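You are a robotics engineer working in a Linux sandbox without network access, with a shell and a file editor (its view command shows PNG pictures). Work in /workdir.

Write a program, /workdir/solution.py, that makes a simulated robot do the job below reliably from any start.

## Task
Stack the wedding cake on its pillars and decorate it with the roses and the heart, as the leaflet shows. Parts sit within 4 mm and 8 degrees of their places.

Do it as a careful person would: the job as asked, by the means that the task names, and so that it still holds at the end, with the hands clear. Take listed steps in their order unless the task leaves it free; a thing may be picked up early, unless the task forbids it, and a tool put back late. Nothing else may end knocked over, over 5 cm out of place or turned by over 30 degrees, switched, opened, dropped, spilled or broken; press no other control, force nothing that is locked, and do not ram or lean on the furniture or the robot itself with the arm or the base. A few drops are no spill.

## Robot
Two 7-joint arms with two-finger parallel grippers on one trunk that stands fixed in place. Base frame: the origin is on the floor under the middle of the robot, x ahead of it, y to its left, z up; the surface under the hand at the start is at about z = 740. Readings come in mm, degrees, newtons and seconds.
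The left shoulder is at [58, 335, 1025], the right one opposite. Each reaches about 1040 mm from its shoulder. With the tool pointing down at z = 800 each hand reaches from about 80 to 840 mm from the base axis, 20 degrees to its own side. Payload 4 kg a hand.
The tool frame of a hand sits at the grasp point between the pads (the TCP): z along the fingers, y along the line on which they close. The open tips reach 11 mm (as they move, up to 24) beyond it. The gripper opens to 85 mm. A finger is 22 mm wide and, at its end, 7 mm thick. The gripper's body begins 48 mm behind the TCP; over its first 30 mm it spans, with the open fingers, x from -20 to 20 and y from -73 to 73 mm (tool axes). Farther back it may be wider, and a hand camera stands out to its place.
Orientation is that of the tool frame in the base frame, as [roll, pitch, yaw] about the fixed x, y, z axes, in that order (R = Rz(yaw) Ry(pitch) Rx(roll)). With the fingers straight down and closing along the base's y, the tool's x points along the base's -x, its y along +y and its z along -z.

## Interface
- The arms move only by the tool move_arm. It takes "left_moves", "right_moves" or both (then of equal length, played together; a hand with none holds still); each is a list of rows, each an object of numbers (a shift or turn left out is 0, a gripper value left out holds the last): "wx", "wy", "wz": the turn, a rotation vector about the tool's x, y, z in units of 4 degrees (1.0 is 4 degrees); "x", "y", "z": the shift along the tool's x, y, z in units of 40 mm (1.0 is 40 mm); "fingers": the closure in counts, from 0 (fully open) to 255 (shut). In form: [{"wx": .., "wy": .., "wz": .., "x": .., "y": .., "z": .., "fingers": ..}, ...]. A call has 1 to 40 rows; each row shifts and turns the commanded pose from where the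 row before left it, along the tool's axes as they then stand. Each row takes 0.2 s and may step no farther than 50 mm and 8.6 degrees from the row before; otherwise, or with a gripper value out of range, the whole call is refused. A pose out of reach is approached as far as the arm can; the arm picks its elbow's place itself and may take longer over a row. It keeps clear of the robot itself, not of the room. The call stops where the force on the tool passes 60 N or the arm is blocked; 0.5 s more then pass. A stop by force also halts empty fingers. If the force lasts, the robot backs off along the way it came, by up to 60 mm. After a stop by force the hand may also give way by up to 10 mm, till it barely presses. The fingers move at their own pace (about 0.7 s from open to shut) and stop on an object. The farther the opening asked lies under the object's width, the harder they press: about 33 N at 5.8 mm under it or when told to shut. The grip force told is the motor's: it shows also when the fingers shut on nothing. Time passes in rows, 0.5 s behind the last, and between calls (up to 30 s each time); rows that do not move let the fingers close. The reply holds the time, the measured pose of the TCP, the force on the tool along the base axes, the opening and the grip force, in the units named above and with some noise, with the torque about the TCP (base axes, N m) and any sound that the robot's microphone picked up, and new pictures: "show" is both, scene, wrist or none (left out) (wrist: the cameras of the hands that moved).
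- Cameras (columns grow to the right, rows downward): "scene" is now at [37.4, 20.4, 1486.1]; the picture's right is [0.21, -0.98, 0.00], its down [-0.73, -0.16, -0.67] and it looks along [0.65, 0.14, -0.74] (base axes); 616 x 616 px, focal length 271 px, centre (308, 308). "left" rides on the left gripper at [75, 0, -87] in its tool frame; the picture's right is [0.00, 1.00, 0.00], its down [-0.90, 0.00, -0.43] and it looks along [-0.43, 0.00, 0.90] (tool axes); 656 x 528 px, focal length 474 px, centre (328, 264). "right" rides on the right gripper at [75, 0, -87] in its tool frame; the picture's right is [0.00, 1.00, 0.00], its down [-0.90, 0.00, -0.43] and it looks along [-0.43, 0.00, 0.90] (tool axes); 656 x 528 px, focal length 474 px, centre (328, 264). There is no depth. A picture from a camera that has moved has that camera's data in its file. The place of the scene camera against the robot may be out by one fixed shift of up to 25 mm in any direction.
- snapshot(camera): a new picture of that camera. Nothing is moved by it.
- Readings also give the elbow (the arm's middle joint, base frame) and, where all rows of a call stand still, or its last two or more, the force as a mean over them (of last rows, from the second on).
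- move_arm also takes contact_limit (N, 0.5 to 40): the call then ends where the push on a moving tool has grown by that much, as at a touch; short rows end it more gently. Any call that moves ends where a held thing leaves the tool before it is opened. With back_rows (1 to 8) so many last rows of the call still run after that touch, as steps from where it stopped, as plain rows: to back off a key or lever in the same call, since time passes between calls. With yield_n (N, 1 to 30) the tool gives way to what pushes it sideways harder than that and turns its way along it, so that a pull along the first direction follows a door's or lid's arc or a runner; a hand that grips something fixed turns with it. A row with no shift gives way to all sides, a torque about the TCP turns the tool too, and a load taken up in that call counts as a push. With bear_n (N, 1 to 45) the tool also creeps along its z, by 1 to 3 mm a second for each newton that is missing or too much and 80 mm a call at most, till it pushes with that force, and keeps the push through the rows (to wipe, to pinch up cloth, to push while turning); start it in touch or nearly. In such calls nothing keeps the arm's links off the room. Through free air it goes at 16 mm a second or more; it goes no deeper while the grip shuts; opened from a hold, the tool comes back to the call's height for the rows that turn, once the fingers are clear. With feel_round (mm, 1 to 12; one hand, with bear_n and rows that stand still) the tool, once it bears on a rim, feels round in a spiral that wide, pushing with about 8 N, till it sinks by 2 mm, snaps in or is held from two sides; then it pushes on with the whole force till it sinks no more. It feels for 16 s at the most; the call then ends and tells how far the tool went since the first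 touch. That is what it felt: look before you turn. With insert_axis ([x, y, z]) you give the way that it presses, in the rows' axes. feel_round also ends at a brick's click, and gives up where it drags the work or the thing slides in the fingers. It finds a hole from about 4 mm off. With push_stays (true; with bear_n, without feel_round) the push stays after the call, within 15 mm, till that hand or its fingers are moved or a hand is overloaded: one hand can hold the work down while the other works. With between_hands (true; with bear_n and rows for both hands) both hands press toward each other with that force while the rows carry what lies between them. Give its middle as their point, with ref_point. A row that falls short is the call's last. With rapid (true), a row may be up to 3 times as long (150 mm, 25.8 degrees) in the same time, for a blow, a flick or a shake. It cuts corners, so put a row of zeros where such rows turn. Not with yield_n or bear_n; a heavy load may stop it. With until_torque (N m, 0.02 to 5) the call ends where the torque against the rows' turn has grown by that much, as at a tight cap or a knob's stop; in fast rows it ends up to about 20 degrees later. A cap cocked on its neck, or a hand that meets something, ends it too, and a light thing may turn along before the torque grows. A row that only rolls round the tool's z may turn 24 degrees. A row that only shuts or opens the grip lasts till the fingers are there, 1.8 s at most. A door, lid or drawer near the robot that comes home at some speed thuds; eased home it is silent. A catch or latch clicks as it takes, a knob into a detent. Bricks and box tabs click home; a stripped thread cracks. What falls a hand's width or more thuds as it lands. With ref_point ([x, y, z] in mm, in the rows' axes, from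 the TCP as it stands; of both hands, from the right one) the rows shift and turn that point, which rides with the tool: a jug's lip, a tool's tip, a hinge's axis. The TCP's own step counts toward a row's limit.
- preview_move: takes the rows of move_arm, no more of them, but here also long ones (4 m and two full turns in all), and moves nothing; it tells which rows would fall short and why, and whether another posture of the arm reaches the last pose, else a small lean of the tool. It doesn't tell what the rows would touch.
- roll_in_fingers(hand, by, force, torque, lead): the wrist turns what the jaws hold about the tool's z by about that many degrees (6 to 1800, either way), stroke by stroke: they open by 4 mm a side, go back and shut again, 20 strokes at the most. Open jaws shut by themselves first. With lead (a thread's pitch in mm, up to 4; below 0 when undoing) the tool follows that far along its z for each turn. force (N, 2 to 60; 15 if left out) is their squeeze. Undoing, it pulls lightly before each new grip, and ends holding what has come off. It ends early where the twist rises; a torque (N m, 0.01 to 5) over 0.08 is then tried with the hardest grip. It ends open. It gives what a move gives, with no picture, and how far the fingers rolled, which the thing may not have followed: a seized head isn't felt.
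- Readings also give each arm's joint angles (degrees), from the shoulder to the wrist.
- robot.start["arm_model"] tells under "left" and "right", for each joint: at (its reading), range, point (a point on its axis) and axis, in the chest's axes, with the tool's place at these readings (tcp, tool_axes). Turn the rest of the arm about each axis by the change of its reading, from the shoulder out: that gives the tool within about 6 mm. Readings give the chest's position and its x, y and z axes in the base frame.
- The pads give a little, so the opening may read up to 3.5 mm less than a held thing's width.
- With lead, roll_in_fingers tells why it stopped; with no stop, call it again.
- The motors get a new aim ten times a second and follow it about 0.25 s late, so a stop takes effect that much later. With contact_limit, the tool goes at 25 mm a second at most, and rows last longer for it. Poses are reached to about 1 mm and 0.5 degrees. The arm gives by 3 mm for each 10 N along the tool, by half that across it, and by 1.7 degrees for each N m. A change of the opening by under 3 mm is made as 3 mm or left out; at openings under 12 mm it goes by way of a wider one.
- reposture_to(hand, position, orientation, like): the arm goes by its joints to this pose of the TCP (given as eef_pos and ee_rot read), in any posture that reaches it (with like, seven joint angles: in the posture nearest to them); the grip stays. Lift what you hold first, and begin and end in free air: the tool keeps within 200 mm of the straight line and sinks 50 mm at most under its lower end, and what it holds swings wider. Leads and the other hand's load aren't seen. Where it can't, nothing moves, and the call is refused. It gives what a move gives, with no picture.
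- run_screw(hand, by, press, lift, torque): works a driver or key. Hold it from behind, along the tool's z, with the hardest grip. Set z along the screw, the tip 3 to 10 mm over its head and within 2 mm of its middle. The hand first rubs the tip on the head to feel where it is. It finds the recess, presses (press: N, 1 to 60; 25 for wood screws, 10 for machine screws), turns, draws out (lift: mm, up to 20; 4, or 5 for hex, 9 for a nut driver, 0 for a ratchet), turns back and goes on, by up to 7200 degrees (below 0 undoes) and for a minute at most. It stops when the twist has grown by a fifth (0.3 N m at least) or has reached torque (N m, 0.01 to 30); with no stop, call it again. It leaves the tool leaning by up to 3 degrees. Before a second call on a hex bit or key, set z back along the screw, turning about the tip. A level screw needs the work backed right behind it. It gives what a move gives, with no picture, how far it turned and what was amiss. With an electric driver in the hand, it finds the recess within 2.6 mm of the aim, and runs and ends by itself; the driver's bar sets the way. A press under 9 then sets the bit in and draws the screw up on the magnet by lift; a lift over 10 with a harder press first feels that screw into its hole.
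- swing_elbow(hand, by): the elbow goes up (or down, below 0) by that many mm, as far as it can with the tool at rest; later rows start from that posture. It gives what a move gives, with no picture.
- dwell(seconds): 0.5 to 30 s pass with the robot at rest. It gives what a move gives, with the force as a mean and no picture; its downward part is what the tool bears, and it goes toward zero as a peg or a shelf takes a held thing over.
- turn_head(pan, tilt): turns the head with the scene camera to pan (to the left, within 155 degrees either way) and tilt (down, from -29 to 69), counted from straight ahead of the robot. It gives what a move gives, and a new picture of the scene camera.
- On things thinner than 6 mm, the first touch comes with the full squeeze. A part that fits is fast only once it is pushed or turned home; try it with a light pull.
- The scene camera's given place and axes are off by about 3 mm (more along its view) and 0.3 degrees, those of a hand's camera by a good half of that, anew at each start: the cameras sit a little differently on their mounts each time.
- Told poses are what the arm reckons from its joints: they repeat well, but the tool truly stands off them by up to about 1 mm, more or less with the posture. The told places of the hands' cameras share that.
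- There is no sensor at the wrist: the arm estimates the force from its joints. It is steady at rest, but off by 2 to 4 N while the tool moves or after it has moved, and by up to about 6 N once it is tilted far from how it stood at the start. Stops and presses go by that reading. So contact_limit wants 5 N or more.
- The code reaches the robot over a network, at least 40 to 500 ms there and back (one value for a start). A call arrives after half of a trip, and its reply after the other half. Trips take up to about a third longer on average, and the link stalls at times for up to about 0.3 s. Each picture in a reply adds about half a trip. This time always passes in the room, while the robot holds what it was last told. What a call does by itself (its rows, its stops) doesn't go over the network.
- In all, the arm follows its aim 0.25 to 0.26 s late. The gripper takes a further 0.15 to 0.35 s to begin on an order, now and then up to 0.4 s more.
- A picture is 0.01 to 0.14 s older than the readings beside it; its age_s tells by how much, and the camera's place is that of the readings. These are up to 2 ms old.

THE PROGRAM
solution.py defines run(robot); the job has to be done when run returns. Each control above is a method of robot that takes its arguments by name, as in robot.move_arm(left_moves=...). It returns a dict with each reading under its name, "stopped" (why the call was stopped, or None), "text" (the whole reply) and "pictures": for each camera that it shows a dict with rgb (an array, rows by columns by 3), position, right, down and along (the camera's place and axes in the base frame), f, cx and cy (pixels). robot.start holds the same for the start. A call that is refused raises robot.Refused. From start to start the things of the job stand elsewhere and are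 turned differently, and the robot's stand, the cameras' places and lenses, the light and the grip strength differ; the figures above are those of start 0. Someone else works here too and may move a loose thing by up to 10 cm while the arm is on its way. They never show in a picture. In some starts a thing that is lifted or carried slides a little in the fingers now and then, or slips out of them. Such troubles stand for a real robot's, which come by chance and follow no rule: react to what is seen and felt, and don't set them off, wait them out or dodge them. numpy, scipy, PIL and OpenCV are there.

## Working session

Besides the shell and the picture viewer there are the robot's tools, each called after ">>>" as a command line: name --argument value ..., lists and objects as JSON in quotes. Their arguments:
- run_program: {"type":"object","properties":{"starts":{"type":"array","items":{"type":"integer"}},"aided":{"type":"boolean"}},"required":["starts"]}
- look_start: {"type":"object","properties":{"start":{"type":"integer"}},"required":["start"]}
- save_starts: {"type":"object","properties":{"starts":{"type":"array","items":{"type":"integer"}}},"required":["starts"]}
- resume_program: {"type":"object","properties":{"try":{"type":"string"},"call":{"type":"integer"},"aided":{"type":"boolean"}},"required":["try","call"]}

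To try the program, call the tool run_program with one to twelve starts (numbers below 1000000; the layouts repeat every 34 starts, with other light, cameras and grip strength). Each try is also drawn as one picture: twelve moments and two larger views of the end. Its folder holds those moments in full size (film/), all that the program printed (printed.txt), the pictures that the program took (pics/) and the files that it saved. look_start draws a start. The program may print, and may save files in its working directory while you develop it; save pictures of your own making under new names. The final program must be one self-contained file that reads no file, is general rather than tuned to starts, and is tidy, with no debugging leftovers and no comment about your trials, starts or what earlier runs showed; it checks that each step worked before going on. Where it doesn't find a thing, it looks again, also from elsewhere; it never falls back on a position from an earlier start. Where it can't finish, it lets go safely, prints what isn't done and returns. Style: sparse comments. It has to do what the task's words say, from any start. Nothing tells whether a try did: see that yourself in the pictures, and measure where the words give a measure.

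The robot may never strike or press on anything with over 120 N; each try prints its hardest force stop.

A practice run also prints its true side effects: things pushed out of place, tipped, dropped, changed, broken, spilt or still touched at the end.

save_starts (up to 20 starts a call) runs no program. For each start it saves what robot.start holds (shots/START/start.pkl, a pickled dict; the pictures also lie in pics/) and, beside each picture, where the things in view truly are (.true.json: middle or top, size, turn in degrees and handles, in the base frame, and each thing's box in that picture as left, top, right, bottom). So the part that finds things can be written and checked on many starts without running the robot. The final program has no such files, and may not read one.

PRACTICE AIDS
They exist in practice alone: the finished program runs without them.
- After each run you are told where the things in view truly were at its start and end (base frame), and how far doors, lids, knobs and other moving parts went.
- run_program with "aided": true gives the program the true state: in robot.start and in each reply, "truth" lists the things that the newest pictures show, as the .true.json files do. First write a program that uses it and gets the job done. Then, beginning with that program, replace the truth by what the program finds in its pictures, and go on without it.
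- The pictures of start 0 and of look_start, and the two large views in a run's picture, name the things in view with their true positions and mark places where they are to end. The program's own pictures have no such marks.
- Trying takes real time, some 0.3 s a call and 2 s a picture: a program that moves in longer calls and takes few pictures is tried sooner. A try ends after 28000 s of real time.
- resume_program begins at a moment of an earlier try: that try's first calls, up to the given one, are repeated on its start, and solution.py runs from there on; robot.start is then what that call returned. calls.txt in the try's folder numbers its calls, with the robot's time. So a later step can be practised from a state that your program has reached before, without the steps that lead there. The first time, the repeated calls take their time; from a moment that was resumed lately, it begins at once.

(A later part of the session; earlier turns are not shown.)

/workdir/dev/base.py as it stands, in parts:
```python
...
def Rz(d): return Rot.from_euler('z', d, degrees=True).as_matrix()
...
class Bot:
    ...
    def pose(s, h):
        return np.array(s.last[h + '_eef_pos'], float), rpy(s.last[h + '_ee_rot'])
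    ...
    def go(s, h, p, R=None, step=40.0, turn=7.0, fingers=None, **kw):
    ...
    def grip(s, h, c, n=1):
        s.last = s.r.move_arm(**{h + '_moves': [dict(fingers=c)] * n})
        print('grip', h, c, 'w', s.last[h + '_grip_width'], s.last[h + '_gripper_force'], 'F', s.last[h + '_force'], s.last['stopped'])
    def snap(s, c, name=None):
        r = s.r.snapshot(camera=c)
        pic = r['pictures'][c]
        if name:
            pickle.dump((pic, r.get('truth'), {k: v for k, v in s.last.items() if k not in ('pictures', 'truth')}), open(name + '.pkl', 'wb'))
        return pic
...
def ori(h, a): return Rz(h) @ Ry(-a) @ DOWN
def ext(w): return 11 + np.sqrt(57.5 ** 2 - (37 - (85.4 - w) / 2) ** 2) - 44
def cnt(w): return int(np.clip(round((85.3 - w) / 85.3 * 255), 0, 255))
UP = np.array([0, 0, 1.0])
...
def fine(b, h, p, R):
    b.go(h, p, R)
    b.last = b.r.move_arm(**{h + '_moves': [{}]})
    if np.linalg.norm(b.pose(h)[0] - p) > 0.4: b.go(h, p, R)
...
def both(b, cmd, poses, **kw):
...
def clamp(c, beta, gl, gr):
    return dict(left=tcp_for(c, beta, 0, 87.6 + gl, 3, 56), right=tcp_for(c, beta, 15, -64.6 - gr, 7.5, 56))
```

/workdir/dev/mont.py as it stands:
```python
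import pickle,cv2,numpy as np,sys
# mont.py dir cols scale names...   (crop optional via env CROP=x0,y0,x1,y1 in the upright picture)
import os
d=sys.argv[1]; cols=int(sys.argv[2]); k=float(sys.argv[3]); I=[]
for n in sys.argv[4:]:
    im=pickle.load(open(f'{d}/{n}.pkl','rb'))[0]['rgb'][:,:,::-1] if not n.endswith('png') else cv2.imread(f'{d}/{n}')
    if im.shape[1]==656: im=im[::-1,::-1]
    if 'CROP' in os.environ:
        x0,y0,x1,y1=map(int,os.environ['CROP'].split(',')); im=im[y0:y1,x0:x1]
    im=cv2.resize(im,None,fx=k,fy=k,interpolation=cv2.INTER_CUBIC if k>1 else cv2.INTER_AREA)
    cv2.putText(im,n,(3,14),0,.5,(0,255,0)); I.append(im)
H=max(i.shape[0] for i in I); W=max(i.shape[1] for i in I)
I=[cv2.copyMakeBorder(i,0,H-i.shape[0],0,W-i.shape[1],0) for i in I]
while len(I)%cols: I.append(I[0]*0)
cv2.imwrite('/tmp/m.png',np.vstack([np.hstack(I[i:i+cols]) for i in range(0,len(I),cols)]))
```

View /tmp/m.png

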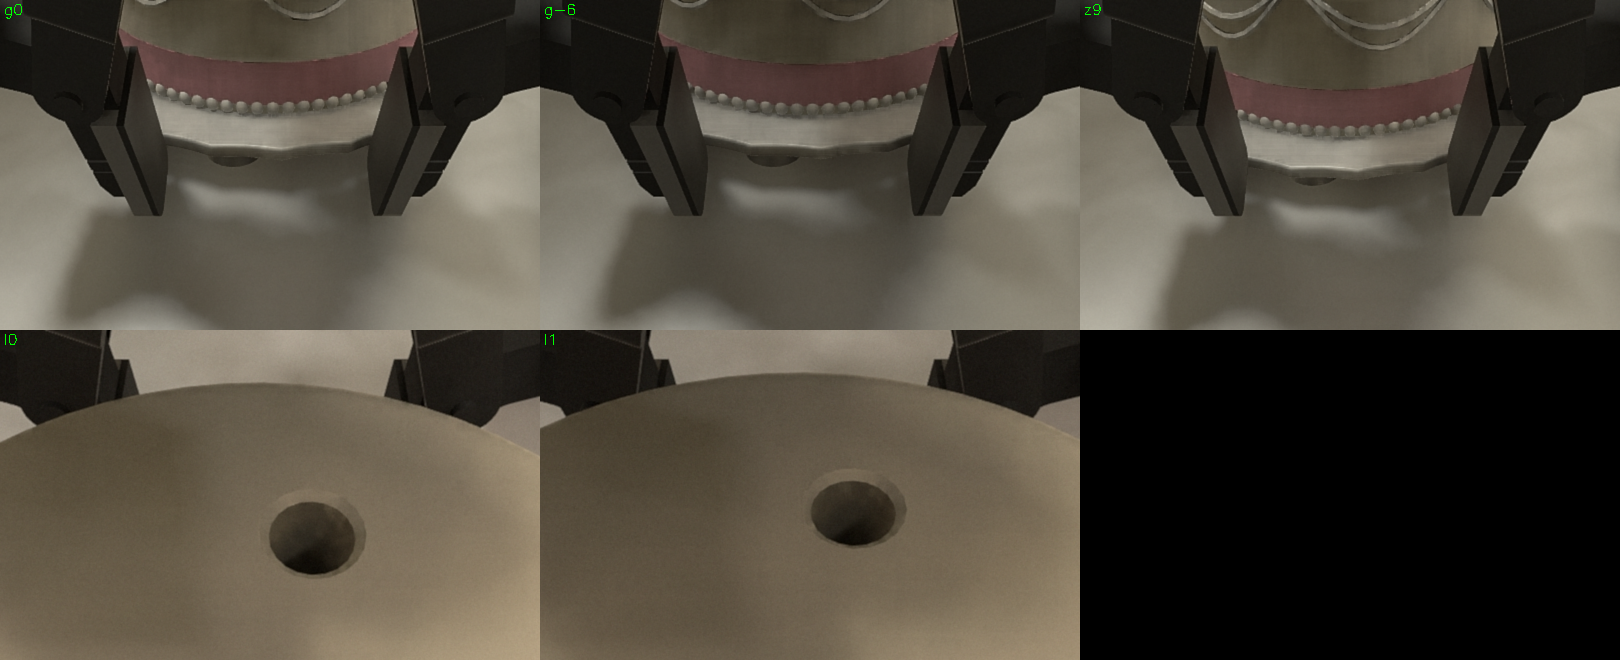

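```bash
cd /workdir; python3 - <<'E'
import pickle,numpy as np
for n in ['a','g4','g2','g0','g-2','g-4','g-6','z2','z9','l0','l1']:
    p=pickle.load(open(f'runs/009_start0/{n}.pkl','rb'))[0]; print(n,p['position'],p['along'])
E
head -3 runs/009_start0/printed.txt
```

```text
a [447.6 208.3 828.7] [ 0.3726  0.5333 -0.7594]
g4 [449.  213.6 828.8] [ 0.3733  0.5334 -0.759 ]
g2 [450.5 215.2 828.9] [ 0.3728  0.5337 -0.7591]
g0 [451.1 216.6 829.1] [ 0.3732  0.5334 -0.7591]
g-2 [452.1 218.6 829.5] [ 0.3709  0.5287 -0.7634]
g-4 [453.7 219.7 829.7] [ 0.3694  0.5298 -0.7635]
g-6 [454.9 221.4 829.6] [ 0.3698  0.5294 -0.7636]
z2 [454.4 221.5 830.2] [ 0.3697  0.528  -0.7646]
z9 [454.6 221.2 837.8] [ 0.3696  0.527  -0.7653]
l0 [553.8 363.  851.1] [ 0.2474  0.3528 -0.9024]
l1 [550.5 358.8 850.2] [ 0.2446  0.3488 -0.9047]
a [([551.0, 361.0, 773.0], -93.0, 0, [740.0, 806.0])] [(55.6, 0.0, [-0.18, -0.15, 0.03], [180.0, 0.1, -125.0]), (56.5, 0.1, [0.08, -0.02, 0.09], [179.9, 15.2, -125.1])]
both [([-0.1, 0.0, -0.6], [0.0, 0.8, 0.1]), ([-0.4, 1.2, -0.1], [-0.1, -1.3, -0.8])] None 221.8
g4 [([551.0, 361.0, 773.0], -93.0, 0, [740.0, 806.0])] [(55.6, 0.0, [0.01, -0.01, -0.03], [180.0, 0.1, -125.0]), (56.5, 0.1, [0.13, -0.12, 0.1], [179.9, 15.1, -125.1])]
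```

```bash
cd /workdir; python3 - <<'E'
import pickle,numpy as np,cv2
L=lambda n:pickle.load(open(f'runs/009_start0/{n}.pkl','rb'))[0]['rgb'][::-1,::-1].mean(2).astype(np.float32)
a=L('g0')
for n in ['g4','g2','g0','g-2','g-4','g-6','z2','z5','z9']:
    b=L(n); out=[]
    for (x0,y0,x1,y1) in [(270,60,400,175),(600,230,656,400),(170,120,225,225)]:
        m=30; t=a[y0:y1,x0:x1]; X0=max(x0-m,0);Y0=max(y0-m,0)
        r=cv2.matchTemplate(b[Y0:y1+m,X0:x1+m],t,cv2.TM_CCOEFF_NORMED); y,x=np.unravel_index(r.argmax(),r.shape); out.append((int(x+X0-x0),int(y+Y0-y0),round(float(r.max()),2)))
    print(n,out)
E
python3 dev/mont.py runs/009_start0 2 1 g0 g-6
```

```text
g4 [(1, -8, 0.98), (-1, -5, 0.99), (0, 0, 0.97)]
g2 [(0, -4, 0.98), (-1, -3, 0.99), (0, 0, 0.99)]
g0 [(0, 0, 1.0), (0, 0, 1.0), (0, 0, 1.0)]
g-2 [(0, -1, 0.99), (0, 1, 0.99), (0, 0, 0.99)]
g-4 [(0, 0, 0.99), (0, 5, 0.99), (0, 0, 0.99)]
g-6 [(0, 0, 0.97), (0, 7, 0.99), (0, 0, 0.99)]
z2 [(-1, 1, 0.97), (0, 11, 0.99), (0, 0, 0.99)]
z5 [(-1, 3, 0.96), (0, 22, 0.99), (0, 0, 0.98)]
z9 [(-3, 22, 0.96), (-13, 30, 0.99), (0, 0, 0.91)]
```

View /tmp/m.png

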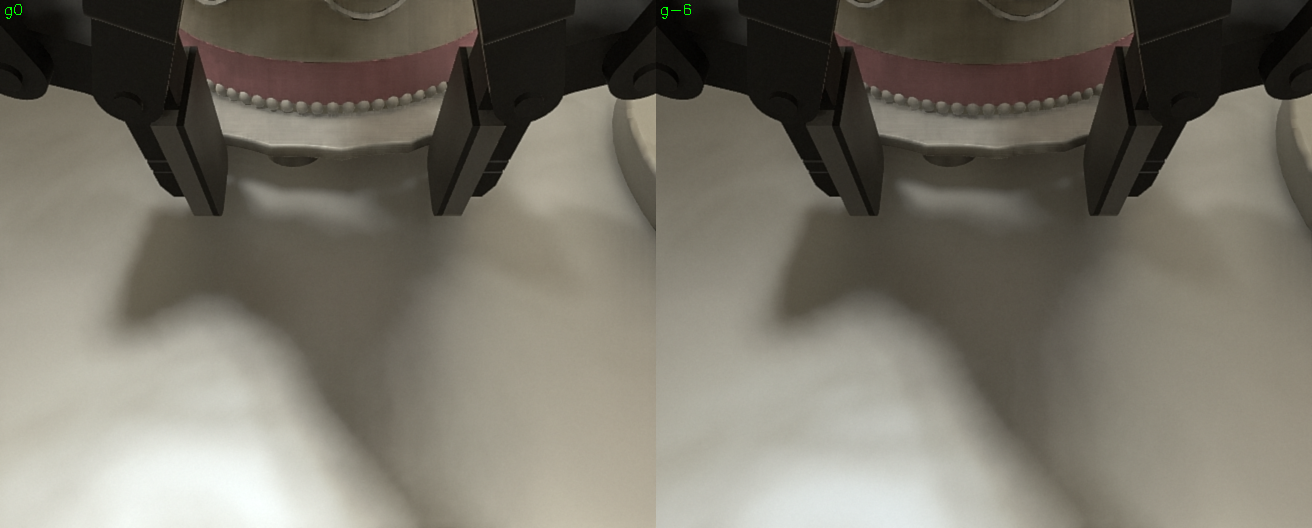

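```bash
cd /workdir; cat dev/base.py > solution.py; cat >> solution.py <<'E'

def tier(b, n, cam='right'):
    r = b.r.snapshot(camera=cam)
    print(n, [(t['centre'], t['yaw'], t['tilt'], t['foot_top_z']) for t in r['truth'] if 'middle' in t['name']], [(b.pose(h)[0].tolist(), b.last[h + '_force']) for h in ('left', 'right')], np.linalg.norm(b.pose('left')[0] - b.pose('right')[0]).round(1))
    pickle.dump((r['pictures'][cam], None), open(n + '.pkl', 'wb'))
def run(robot):
    b = Bot(robot)
    c0 = np.array([586.5, 410, 740]); beta = 55; ax = Rz(beta) @ [1, 0, 0]
    c1 = c0 - 60 * ax
    cmd = {h: b.pose(h) for h in ('left', 'right')}
    both(b, cmd, [clamp(c1, beta, 0, 0)] * 3)
    tier(b, 'a')
    p, R = b.pose('right')
    ref = (R.T @ (c1 + 12 * UP - p)).tolist()
    b.last = robot.move_arm(left_moves=[{}] * 10, right_moves=[{}] * 10, between_hands=True, bear_n=12, ref_point=ref)
    print(b.last['text'][-400:], b.last['stopped'])
    tier(b, 'b'); b.snap('left', 'l1')
    b.last = robot.dwell(seconds=1)
    tier(b, 'c')
    rows = {}
    for h in ('left', 'right'):
        d = b.pose(h)[1].T @ UP * 2 / 40
        rows[h + '_moves'] = [dict(x=d[0], y=d[1], z=d[2])] * 8
    b.last = robot.move_arm(**rows, between_hands=True, bear_n=12, ref_point=ref)
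    print(b.last['text'][-400:], b.last['stopped'])
    tier(b, 'd')
    b.last = robot.dwell(seconds=3)
    tier(b, 'e')
E
```

```text
(no output)
```

>>> resume_program --try "runs/008_start0" --call 150 --aided true

```text
start 0: the program ran to its end; ended at 235 s after 11 calls; force stops 0; side effects: wed middle is still touched; picture: runs/010_start0/film.png
truly, at the start (base frame, mm): bottom cake tier middle [667.0, 182.0, 781.0], turned -91.0 degrees; middle cake tier middle [586.0, 409.0, 773.0], turned -91.0 degrees; small cake tier middle [745.0, 425.0, 769.0], turned -95.0 degrees; long pillar middle [724.0, -12.0, 802.0], turned -93.0 degrees; short pillar middle [672.0, -10.0, 796.0], turned -93.0 degrees; sugar rose middle [568.0, -5.0, 781.0], turned -93.0 degrees; long pillar middle [722.0, -62.0, 802.0], turned -93.0 degrees; short pillar middle [670.0, -60.0, 796.0], turned -93.0 degrees; sugar rose middle [566.0, -55.0, 781.0], turned -93.0 degrees; long pillar middle [719.0, -112.0, 802.0], turned -93.0 degrees; short pillar middle [667.0, -110.0, 796.0], turned -93.0 degrees; sugar rose middle [563.0, -105.0, 781.0], turned -93.0 degrees; long pillar middle [717.0, -162.0, 802.0], turned -93.0 degrees; short pillar middle [665.0, -160.0, 796.0], turned -93.0 degrees; sugar rose middle [561.0, -155.0, 781.0], turned -93.0 degrees; large sugar rose middle [619.0, -33.0, 783.0], turned -93.0 degrees
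truly, at the end (base frame, mm): bottom cake tier middle [667.0, 182.0, 781.0], turned -92.0 degrees; middle cake tier middle [551.0, 361.0, 786.0], turned -93.0 degrees; sugar rose middle [568.0, -5.0, 781.0], turned -93.0 degrees; lower tree half middle [630.0, 653.0, 781.0], turned -90.0 degrees; gingerbread fence middle [585.0, 659.0, 774.0], turned -90.0 degrees; pointed tree half middle [675.0, 653.0, 790.0], turned -90.0 degrees; lollipop middle [725.0, 660.0, 787.0], turned -90.0 degrees; garden piece rack middle [630.0, 695.0, 754.0], turned -90.0 degrees; striped candy stick middle [535.0, 695.0, 770.0], turned -90.0 degrees; leaflet middle [908.0, 426.0, 873.0], turned -90.0 degrees; gingerbread man middle [585.0, 739.0, 787.0], turned -90.0 degrees; lower tree half middle [630.0, 737.0, 781.0], turned -90.0 degrees; pointed tree half middle [675.0, 737.0, 790.0], turned -90.0 degrees; lollipop middle [725.0, 730.0, 787.0], turned -90.0 degrees; decoration block middle [642.0, -84.0, 761.0], turned -93.0 degrees
both [([-0.0, 0.1, -0.6], [-0.9, 2.3, -0.2]), ([-0.5, 1.0, 0.7], [-1.1, -3.0, 0.3])] None 220.8
a [([551.0, 361.0, 773.0], -93.0, 0, [740.0, 806.0])] [([596.0, 423.7, 762.4], [-0.9, 2.3, -0.2]), ([505.5, 296.0, 764.7], [-1.1, -3.0, 0.3])] 156.5
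t_grip_width: 56.5
right_gripper_force: 0.7
right_joint angles: [43.3, 78.6, -52.1, 34.0, 55.5, 66.2, 164.3]
right_elbow: [365.0, -53.1, 1113.0]
left joints allow a turn about the tool's z of: [80.0, -350.0]
right joints allow a turn about the tool's z of: [360.0, -10.0]
chest position: [-0.0, 0.0, 1024.9]
chest axes: [[1.0, 0.0, 0.0], [0.0, 1.0, 0.0], [0.0, 0.0, 1.0]]
head pan, tilt: [12.3, 48.0] None
b [([551.0, 362.0, 773.0], -93.0, 1, [738.0, 808.0])] [([592.1, 419.1, 764.4], [3.8, 6.6, -0.1]), ([510.1, 303.2, 763.0], [-4.7, -6.9, 2.3])] 142.0
c [([551.0, 361.0, 773.0], -93.0, 1, [738.0, 808.0])] [([590.9, 417.0, 764.1], [1.0, 4.5, 0.7]), ([510.4, 304.4, 762.8], [-2.2, -4.1, -0.2])] 138.4
_width: 56.5
right_gripper_force: 1.4
right_joint angles: [44.6, 78.8, -52.3, 30.1, 54.7, 68.8, 166.6]
right_elbow: [359.1, -47.0, 1111.0]
left joints allow a turn about the tool's z of: [80.0, -350.0]
right joints allow a turn about the tool's z of: [350.0, -10.0]
chest position: [0.1, 0.0, 1024.9]
chest axes: [[1.0, 0.0, -0.0001], [0.0, 1.0, 0.0], [0.0001, 0.0, 1.0]]
head pan, tilt: [12.3, 48.0] None
d [([550.0, 361.0, 786.0], -93.0, 3, [747.0, 824.0])] [([588.7, 414.6, 779.3], [4.9, 8.4, -1.3]), ([512.8, 306.4, 774.2], [-4.7, -7.9, -3.8])] 132.3
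e [([551.0, 361.0, 786.0], -93.0, 3, [747.0, 824.0])] [([588.7, 414.2, 779.3], [4.5, 6.7, -1.2]), ([513.0, 307.0, 774.6], [-4.6, -7.0, -4.0])] 131.3
```

```bash
cd /workdir; python3 dev/mont.py runs/010_start0 2 1 a e l1 film/11*.png 2>/dev/null || (ls runs/010_start0/film; python3 dev/mont.py runs/010_start0 2 1 a e l1 b)
```

```text
00_217s.png
01_217s.png
02_217s.png
03_230s.png
04_230s.png
05_230s.png
06_230s.png
07_230s.png
08_230s.png
09_235s.png
10_235s.png
11_235s.png
```

View /tmp/m.png

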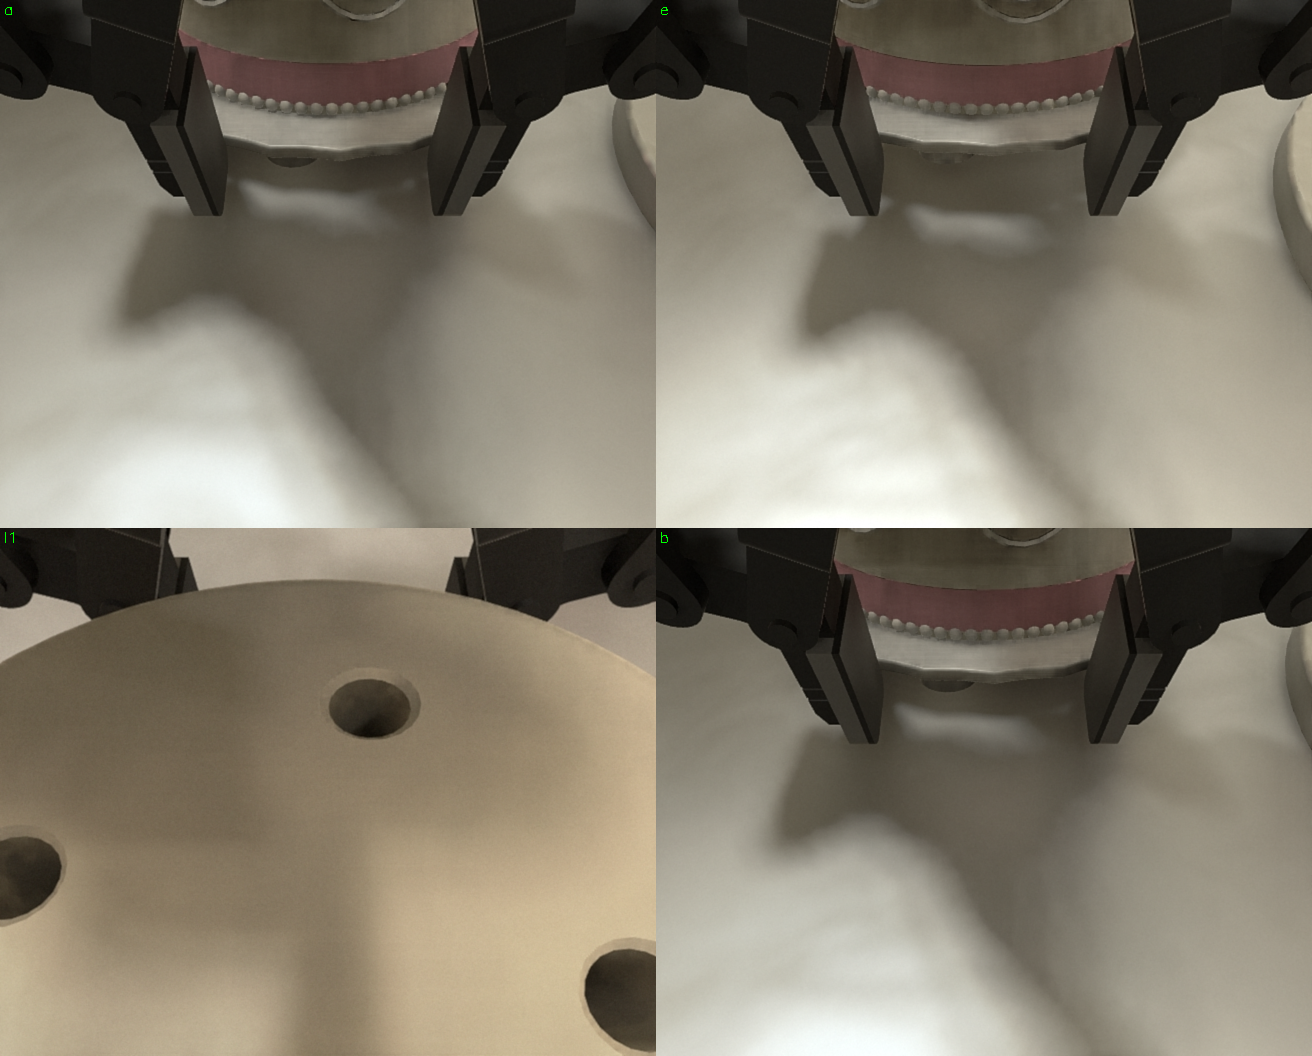

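```bash
cd /workdir; cat dev/base.py > solution.py; cat >> solution.py <<'E'

def run(robot):
    b = Bot(robot)
    c = np.array([745.4, 425.2, 740])
    R = ori(-5, 0)
    b.go('left', c + 130 * UP, R)
    fine(b, 'left', c + 80 * UP, R); b.snap('left', 'pre')
    b.go('left', c + 17 * UP, R, contact_limit=6)
    for w in (82, 79, 76, 73):
        b.grip('left', cnt(w)); b.last = robot.dwell(seconds=1); print(w, b.last['left_grip_width'], b.last['left_gripper_force'])
        b.snap('left', 'w%d' % w)
    b.go('left', c + 37 * UP, R, step=4); b.last = robot.dwell(seconds=1)
    print(b.last['left_force'], [t for t in robot.snapshot(camera='left')['truth'] if 'small' in t['name']])
    b.last = robot.dwell(seconds=10)
    print(b.last['left_grip_width'], b.last['left_gripper_force'], b.last['left_force'], [t for t in robot.snapshot(camera='left')['truth'] if 'small' in t['name']])
    b.go('left', c + 17 * UP, R, step=4)
    b.grip('left', 0)
    b.go('left', c + 80 * UP, R); b.snap('left', 'post')
    b.go('left', c + 48 * UP, R, contact_limit=6)
    for w in (58, 55, 52, 49, 46, 43, 40):
        b.grip('left', cnt(w)); b.last = robot.dwell(seconds=1); print(w, b.last['left_grip_width'], b.last['left_gripper_force'])
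    b.snap('left', 'w40')
    b.grip('left', 0)
    b.go('left', c + 80 * UP, R); b.snap('left', 'post2')
    b.go('left', [600, 300, 950], R, fingers=255)
    t = np.array([640, 182, 822 + 24.2])
    b.go('left', t + 30 * UP, R); b.go('left', t + 2 * UP, R)
    for k in range(12):
        b.last = robot.move_arm(left_moves=[dict(z=1 / 40), {}, {}, {}])
        print(k, round(b.pose('left')[0][2] - t[2], 1), b.last['left_force'])
    b.go('left', t + 100 * UP, R, fingers=0); b.snap('left', 'post3')
E
```

```text
(no output)
```

>>> run_program --starts '[0]' --aided true

```text
start 0: the program ran to its end; ended at 106 s after 62 calls; force stops 0; side effects: wed upper broken; picture: runs/011_start0/film.png
truly, at the start (base frame, mm): bottom cake tier middle [667.0, 182.0, 781.0], turned -91.0 degrees; middle cake tier middle [586.0, 409.0, 773.0], turned -91.0 degrees; small cake tier middle [745.0, 425.0, 769.0], turned -95.0 degrees; long pillar middle [724.0, -12.0, 802.0], turned -93.0 degrees; short pillar middle [672.0, -10.0, 796.0], turned -93.0 degrees; sugar rose middle [568.0, -5.0, 781.0], turned -93.0 degrees; long pillar middle [722.0, -62.0, 802.0], turned -93.0 degrees; short pillar middle [670.0, -60.0, 796.0], turned -93.0 degrees; sugar rose middle [566.0, -55.0, 781.0], turned -93.0 degrees; long pillar middle [719.0, -112.0, 802.0], turned -93.0 degrees; short pillar middle [667.0, -110.0, 796.0], turned -93.0 degrees; sugar rose middle [563.0, -105.0, 781.0], turned -93.0 degrees; long pillar middle [717.0, -162.0, 802.0], turned -93.0 degrees; short pillar middle [665.0, -160.0, 796.0], turned -93.0 degrees; sugar rose middle [561.0, -155.0, 781.0], turned -93.0 degrees; large sugar rose middle [619.0, -33.0, 783.0],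 turned -93.0 degrees
truly, at the end (base frame, mm): bottom cake tier middle [667.0, 182.0, 781.0], turned -91.0 degrees; middle cake tier middle [586.0, 409.0, 773.0], turned -91.0 degrees; small cake tier middle [746.0, 423.0, 769.0], turned -96.0 degrees; long pillar middle [724.0, -12.0, 802.0], turned -93.0 degrees; short pillar middle [672.0, -10.0, 796.0], turned -93.0 degrees; sugar rose middle [568.0, -5.0, 781.0], turned -93.0 degrees; long pillar middle [722.0, -62.0, 802.0], turned -93.0 degrees; short pillar middle [670.0, -60.0, 796.0], turned -93.0 degrees; sugar rose middle [566.0, -55.0, 781.0], turned -93.0 degrees; long pillar middle [719.0, -112.0, 802.0], turned -93.0 degrees; short pillar middle [667.0, -110.0, 796.0], turned -93.0 degrees; sugar rose middle [563.0, -105.0, 781.0], turned -93.0 degrees; long pillar middle [717.0, -162.0, 802.0], turned -93.0 degrees; short pillar middle [665.0, -160.0, 796.0], turned -93.0 degrees; sugar rose middle [561.0, -155.0, 781.0], turned -93.0 degrees; large sugar rose middle [619.0, -33.0, 783.0], turned -93.0 degrees
4 425.2 757. ] err [ 0.5 -0.2 -0.3] [ 0.1  -0.01 -0.1 ] F [0.8, -0.5, 1.1] w 85.3 0.0 None
grip left 10 w 82.3 0.0 F [1.5, 0.3, 0.9] None
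82 82.3 0.0
grip left 19 w 77.9 1.0 F [1.4, 0.1, 1.8] None
79 77.9 0.9
grip left 28 w 75.6 1.7 F [1.6, 0.4, 2.1] None
76 75.6 1.4
grip left 37 w 72.5 2.7 F [1.1, 0.4, 2.0] None
73 72.5 2.3
go left [745.4 425.2 777. ] err [ 0.2  0.  -0.5] [ 0.1  -0.01 -0.1 ] F [0.1, 0.5, 0.0] w 72.5 1.7 None
[0.2, 0.5, 0.1] [{'name': 'small cake tier', 'centre': [745.0, 424.0, 788.0], 'size': [81.0, 81.0, 59.0], 'yaw': -96.0, 'tilt': 0, 'foot_top_z': [758.0, 817.0]}]
72.5 1.7 [0.2, 0.5, 0.0] [{'name': 'small cake tier', 'centre': [745.0, 424.0, 788.0], 'size': [81.0, 81.0, 59.0], 'yaw': -96.0, 'tilt': 0, 'foot_top_z': [758.0, 817.0]}]
go left [745.4 425.2 757. ] err [ 0.3 -0.3  0.6] [ 0.1  -0.01 -0.1 ] F [-0.6, 0.0, 1.3] w 72.5 1.7 None
grip left 0 w 85.3 0.0 F [-0.1, 0.1, 0.8] None
go left [745.4 425.2 820. ] err [-0.6  0.1 -0.6] [ 0.1  -0.01 -0.1 ] F [-0.2, 0.5, -0.7] w 85.3 0.1 None
go left [745.4 425.2 788. ] err [0.  0.2 0.2] [-0.41 -0.06 -0.1 ] F [0.3, -0.9, -0.1] w 85.3 0.0 None
grip left 82 w 58.4 0.0 F [0.3, -1.0, -0.1] None
58 58.4 0.0
grip left 91 w 55.2 0.1 F [0.2, -0.9, -0.1] None
55 55.2 0.1
grip left 100 w 51.2 1.5 F [0.2, -1.0, 0.8] None
52 51.2 1.2
grip left 109 w 48.7 2.1 F [0.2, -0.9, 0.9] None
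49 48.7 2.5
grip left 117 w 47.2 1.2 F [0.5, 1.2, -1.3] stopped in row 1 (left hand): the held thing left the tool; the commanded pose is now the measured one
46 47.2 0.7
grip left 126 w 38.9 17.5 F [-0.4, -0.4, 2.4] None
43 43.3 2.2
grip left 135 w 40.7 5.1 F [0.9, -1.0, 1.5] None
40 40.7 5.5
grip left 0 w 85.3 0.0 F [-1.1, 1.2, -0.1] None
go left [745.4 425.2 820. ] err [0.4 0.8 0. ] [-0.22 -0.18 -0.  ] F [0.2, 1.0, 0.1] w 85.3 0.1 None
go left [600 300 950] err [-0.1 -0.4  1.4] [ 0.19 -0.12  0.2 ] F [0.2, 0.6, 0.5] w 0.0 24.6 None
go left [640.  182.  876.2] err [-0.7  0.1 -0.1] [-0.08  0.21  0.1 ] F [-0.9, 1.9, 0.5] w 0.0 24.1 None
go left [640.  182.  848.2] err [ 0.6 -1.1 -0.8] [-0.09  0.11 -0.5 ] F [-1.3, -0.1, -0.7] w 0.0 24.9 None
0 1.3 [-1.3, -0.1, -0.7]
1 0.7 [-0.5, -0.9, -0.2]
2 -0.6 [-2.0, -0.5, 2.2]
3 -1.8 [-2.1, 0.2, 4.1]
4 -3.2 [0.0, 0.0, 0.4]
5 -4.6 [-0.2, -0.1, 2.6]
6 -6.0 [0.5, 0.8, 1.2]
7 -6.8 [0.4, 0.4, 3.2]
8 -5.8 [-1.5, 0.2, 3.1]
9 -7.8 [-0.2, 0.0, 3.9]
10 -9.5 [-1.2, 1.4, 4.4]
11 -9.7 [-1.6, -0.2, 5.6]
go left [640.  182.  946.2] err [-0.4 -0.6 -1. ] [-0.22 -0.18  0.1 ] F [0.6, -0.2, -0.2] w 85.3 0.1 None
```

```bash
cd /workdir; head -4 runs/011_start0/printed.txt; CROP=100,0,556,420 python3 dev/mont.py runs/011_start0 4 0.9 pre w82 w73 post w40 post2 post3
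```

```text
go left [745.4 425.2 870. ] err [-0.2  0.8  1. ] [ 0. -0. -0.] F [-1.7, 1.5, 0.4] w 85.3 0.0 None
go left [745.4 425.2 820. ] err [-0.3 -0.1 -0.1] [ 0.1  -0.01 -0.1 ] F [-1.0, -0.1, 1.9] w 85.3 0.1 None
go left [745.4 425.2 757. ] err [ 0.5 -0.2 -0.3] [ 0.1  -0.01 -0.1 ] F [0.8, -0.5, 1.1] w 85.3 0.0 None
grip left 10 w 82.3 0.0 F [1.5, 0.3, 0.9] None
```

View /tmp/m.png

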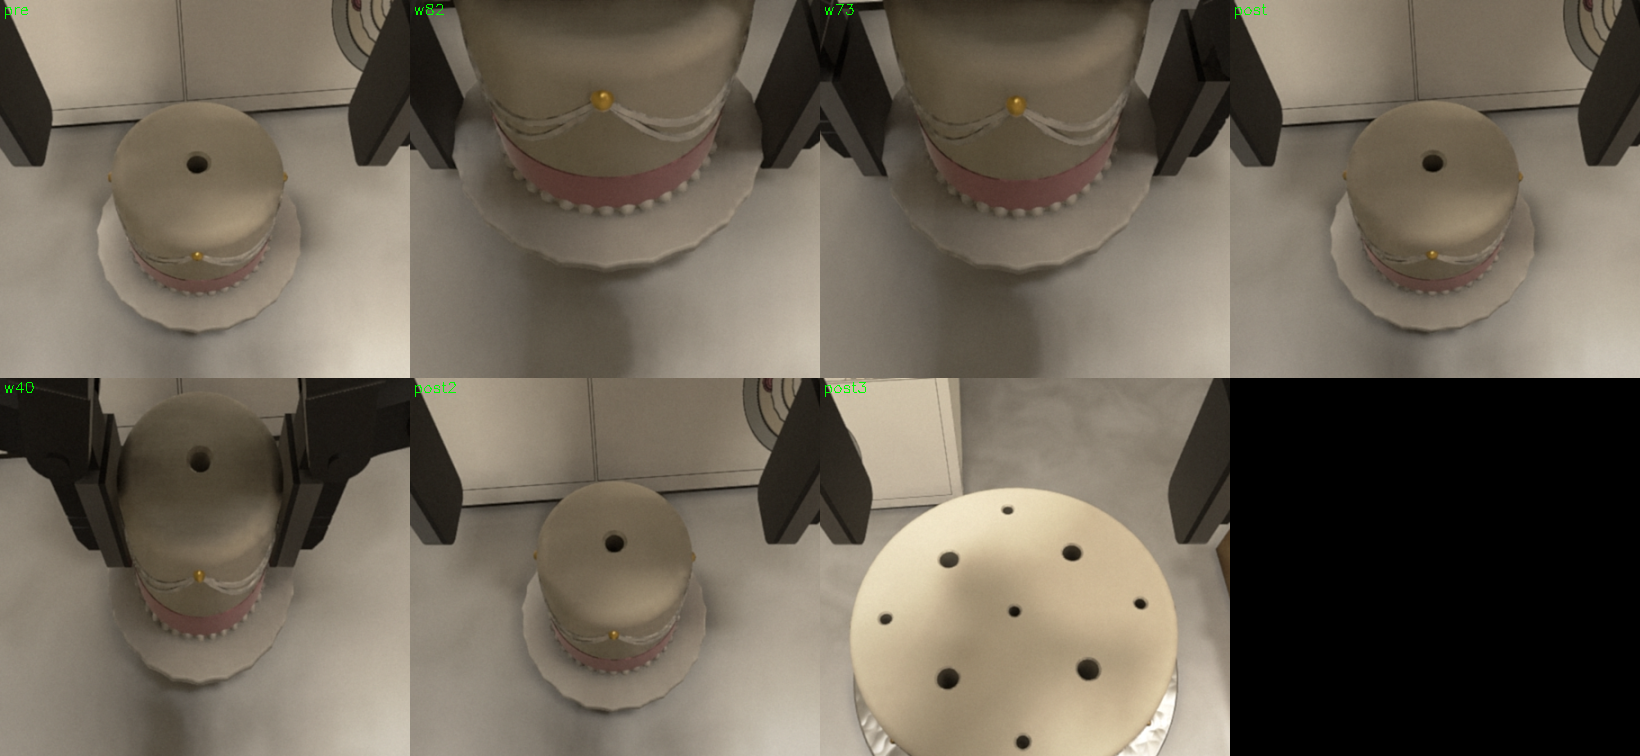

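```bash
cd /workdir; cat >> dev/base.py <<'E'

def cradle(c, beta, g, lean=18, w=70, low=0.8):
    x = np.sqrt(71.3 ** 2 - (w / 2) ** 2)
    zA = low + 22 * np.sin(np.radians(lean))
    a = x - (11 - zA) * np.tan(np.radians(lean)) + g
    out = {}
    for h, s in (('left', 1), ('right', -1)):
        R = ori(beta, -s * lean)
        A = np.array(c, float) + Rz(beta) @ [s * a, 0, zA]
        out[h] = (A - R @ [11 * s, 0, ext(w)], R)
    return out
def tier(b, n, cam='right'):
    r = b.r.snapshot(camera=cam)
    print(n, [(t['centre'], t['yaw'], t['tilt'], t['foot_top_z']) for t in r['truth'] if 'middle' in t['name']])
    pickle.dump((r['pictures'][cam], None), open(n + '.pkl', 'wb'))
ease = lambda n: (1 - np.cos(np.linspace(0, np.pi, n + 1)[1:])) / 2
E
cat dev/base.py > solution.py; cat >> solution.py <<'E'

def run(robot):
    b = Bot(robot)
    c0 = np.array([586.5, 410, 740]); ax = Rz(50) @ [1, 0, 0]
    c1 = c0 - 110 * ax
    p, R = clamp(c0, 50, 8, 0)['left']
    b.go('left', p + 200 * UP, R, fingers=cnt(56))
    b.go('left', p + 90 * UP, R)
    b.go('left', p, R, step=15, contact_limit=8)
    p, R = clamp(c1, 50, 0, 0)['left']
    b.go('left', p, R, step=6)
    b.go('left', p + 10 * ax, R)
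    b.go('left', p + 10 * ax + 80 * UP, R, fingers=cnt(70))
    beta = 75; ax = Rz(beta) @ [1, 0, 0]
    r = robot.snapshot(camera='left')
    c1 = np.array([t['centre'] for t in r['truth'] if 'middle' in t['name']][0]); c1[2] = 740; print(c1)
    p, R = cradle(c1, beta, 8)['left']
    b.go('left', p + 80 * UP, R); b.go('left', p, R, step=15)
    p, R = cradle(c1, beta, 8)['right']
    b.go('right', [350, -100, 1000], ori(30, 15), fingers=cnt(70))
    b.go('right', p + 100 * UP - 80 * ax, R); b.snap('right', 'r_pre')
    b.go('right', p - 15 * ax + 15 * UP, R)
    b.go('right', p, R, contact_limit=8)
    cmd = {h: b.pose(h) for h in ('left', 'right')}
    for g in (0, -2, -4):
        both(b, cmd, [cradle(c1, beta, g)] * 3)
    tier(b, 'g4')
    for z in (3, 6, 10, 15):
        both(b, cmd, [cradle(c1 + z * UP, beta, g)] * 3)
        tier(b, 'z%d' % z)
    robot.dwell(seconds=15); tier(b, 'wait')
E
```

```text
(no output)
```

>>> resume_program --try "runs/007_start0" --call 139 --aided true

```text
start 0: the program ran to its end; ended at 255 s after 28 calls; force stops 0; side effects: none; picture: runs/012_start0/film.png
truly, at the start (base frame, mm): bottom cake tier middle [667.0, 182.0, 781.0], turned -91.0 degrees; middle cake tier middle [586.0, 409.0, 773.0], turned -91.0 degrees; small cake tier middle [745.0, 425.0, 769.0], turned -95.0 degrees; long pillar middle [724.0, -12.0, 802.0], turned -93.0 degrees; short pillar middle [672.0, -10.0, 796.0], turned -93.0 degrees; sugar rose middle [568.0, -5.0, 781.0], turned -93.0 degrees; long pillar middle [722.0, -62.0, 802.0], turned -93.0 degrees; short pillar middle [670.0, -60.0, 796.0], turned -93.0 degrees; sugar rose middle [566.0, -55.0, 781.0], turned -93.0 degrees; long pillar middle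 [719.0, -112.0, 802.0], turned -93.0 degrees; short pillar middle [667.0, -110.0, 796.0], turned -93.0 degrees; sugar rose middle [563.0, -105.0, 781.0], turned -93.0 degrees; long pillar middle [717.0, -162.0, 802.0], turned -93.0 degrees; short pillar middle [665.0, -160.0, 796.0], turned -93.0 degrees; sugar rose middle [561.0, -155.0, 781.0], turned -93.0 degrees; large sugar rose middle [619.0, -33.0, 783.0], turned -93.0 degrees
truly, at the end (base frame, mm): bottom cake tier middle [667.0, 182.0, 781.0], turned -92.0 degrees; middle cake tier middle [517.0, 332.0, 773.0], turned -86.0 degrees; small cake tier middle [745.0, 425.0, 769.0], turned -95.0 degrees; short pillar middle [672.0, -10.0, 796.0], turned -93.0 degrees; sugar rose middle [568.0, -5.0, 781.0], turned -93.0 degrees; short pillar middle [670.0, -60.0, 796.0], turned -93.0 degrees; sugar rose middle [566.0, -55.0, 781.0], turned -93.0 degrees; long pillar middle [630.0, 146.0, 843.0], turned -58.0 degrees; short pillar middle [667.0, -110.0, 796.0], turned -93.0 degrees; sugar rose middle [563.0, -105.0, 781.0], turned -93.0 degrees; short pillar middle [665.0, -160.0, 796.0], turned -93.0 degrees; large sugar rose middle [668.0, 182.0, 823.0], turned -92.0 degrees; heart topper middle [614.0, -133.0, 796.0], turned -93.0 degrees; gingerbread fence middle [585.0, 659.0, 774.0], turned -90.0 degrees; lower tree half middle [630.0, 653.0, 781.0], turned -90.0 degrees; pointed tree half middle [675.0, 653.0, 790.0], turned -90.0 degrees
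go left [640.9 474.8 963. ] err [0.4 0.2 0. ] [-0.09  0.21 -0.1 ] F [-0.4, -0.7, -0.6] w 55.6 0.0 None
go left [640.9 474.8 853. ] err [0.8 0.6 1.5] [ 0.01 -0.14 -0.1 ] F [0.9, -0.4, 0.2] w 55.6 0.0 None
go left [640.9 474.8 763. ] err [ 0.   0.3 -1. ] [ 0.01 -0.14 -0.1 ] F [0.0, 0.5, 0.0] w 55.6 0.1 None
go left [565.  384.4 763. ] err [-0.   1.   0.4] [ 0.58 -0.09  0.4 ] F [-0.5, 1.5, 0.4] w 55.6 0.0 None
go left [571.5 392.1 763. ] err [ 0.7 -0.3  0.2] [-0.17  0.27 -0.1 ] F [0.5, -0.2, -0.1] w 55.6 0.0 None
go left [571.5 392.1 843. ] err [-0.1  0.8 -0.2] [ 0.01 -0.14 -0.1 ] F [0.3, 1.3, -1.3] w 69.5 0.1 None
[516. 325. 740.]
go left [537.9 406.7 839.9] err [-1.3 -1.6  0. ] [-0.1   0.03  0.2 ] F [-0.1, 0.8, -0.6] w 69.5 0.0 None
go left [537.9 406.7 759.9] err [ 0.4  0.7 -0.9] [-0.19  0.05 -0.3 ] F [1.3, -0.5, 1.0] w 69.5 0.1 None
go right [ 350 -100 1000] err [-0.2  0.   0.3] [0.  0.  0.1] F [0.8, -2.0, -0.1] w 70.3 0.0 None
go right [473.4 166.  859.9] err [ 0.8 -0.1 -0.3] [ 0.19 -0.05 -0.  ] F [-0.6, -0.9, -0.4] w 69.9 0.0 None
go right [490.2 228.8 774.9] err [ 0.2 -0.1  0.6] [-0.17  0.14 -0.17] F [0.1, -0.1, 0.8] w 70.3 0.0 None
go right [494.1 243.3 759.9] err [-0.   0.4 -0.7] [-0.17  0.14 -0.17] F [0.3, -0.4, 0.6] w 70.3 0.0 None
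both [([-0.4, -0.2, 0.5], [0.5, 1.5, -1.5]), ([-0.1, -0.5, 0.6], [-0.6, -1.1, 0.9])] None 227.1
both [([0.0, 1.1, 0.4], [1.3, 4.3, -1.7]), ([-0.0, -1.1, 0.4], [-1.5, -3.3, 1.3])] None 228.5
both [([0.4, 0.9, 0.7], [1.0, 3.8, -0.6]), ([-0.1, -1.6, 0.2], [-1.0, -2.7, -1.4])] None 229.9
g4 [([516.0, 324.0, 773.0], -88.0, 0, [740.0, 806.0])]
both [([-0.3, 0.5, -1.0], [0.2, 2.4, -1.9]), ([0.2, -1.1, -0.8], [-0.7, -1.9, -1.9])] None 231.8
z3 [([515.0, 324.0, 775.0], -88.0, 0, [742.0, 808.0])]
both [([0.0, 0.2, -0.4], [0.6, 1.5, -2.9]), ([0.4, -1.0, -0.2], [-0.7, -1.3, -2.5])] None 233.7
z6 [([516.0, 324.0, 778.0], -88.0, 0, [744.0, 812.0])]
both [([0.4, 0.2, -0.2], [-0.1, 2.7, -3.3]), ([-0.0, -1.3, 0.1], [-0.3, -2.4, -2.2])] None 235.6
z10 [([516.0, 324.0, 781.0], -88.0, 0, [748.0, 815.0])]
both [([0.2, -0.3, 0.1], [-0.7, 0.3, -1.6]), ([0.4, -1.1, -0.7], [-0.1, -0.1, 0.7])] None 238.2
z15 [([517.0, 332.0, 773.0], -86.0, 0, [740.0, 806.0])]
wait [([517.0, 332.0, 773.0], -86.0, 0, [740.0, 806.0])]
```

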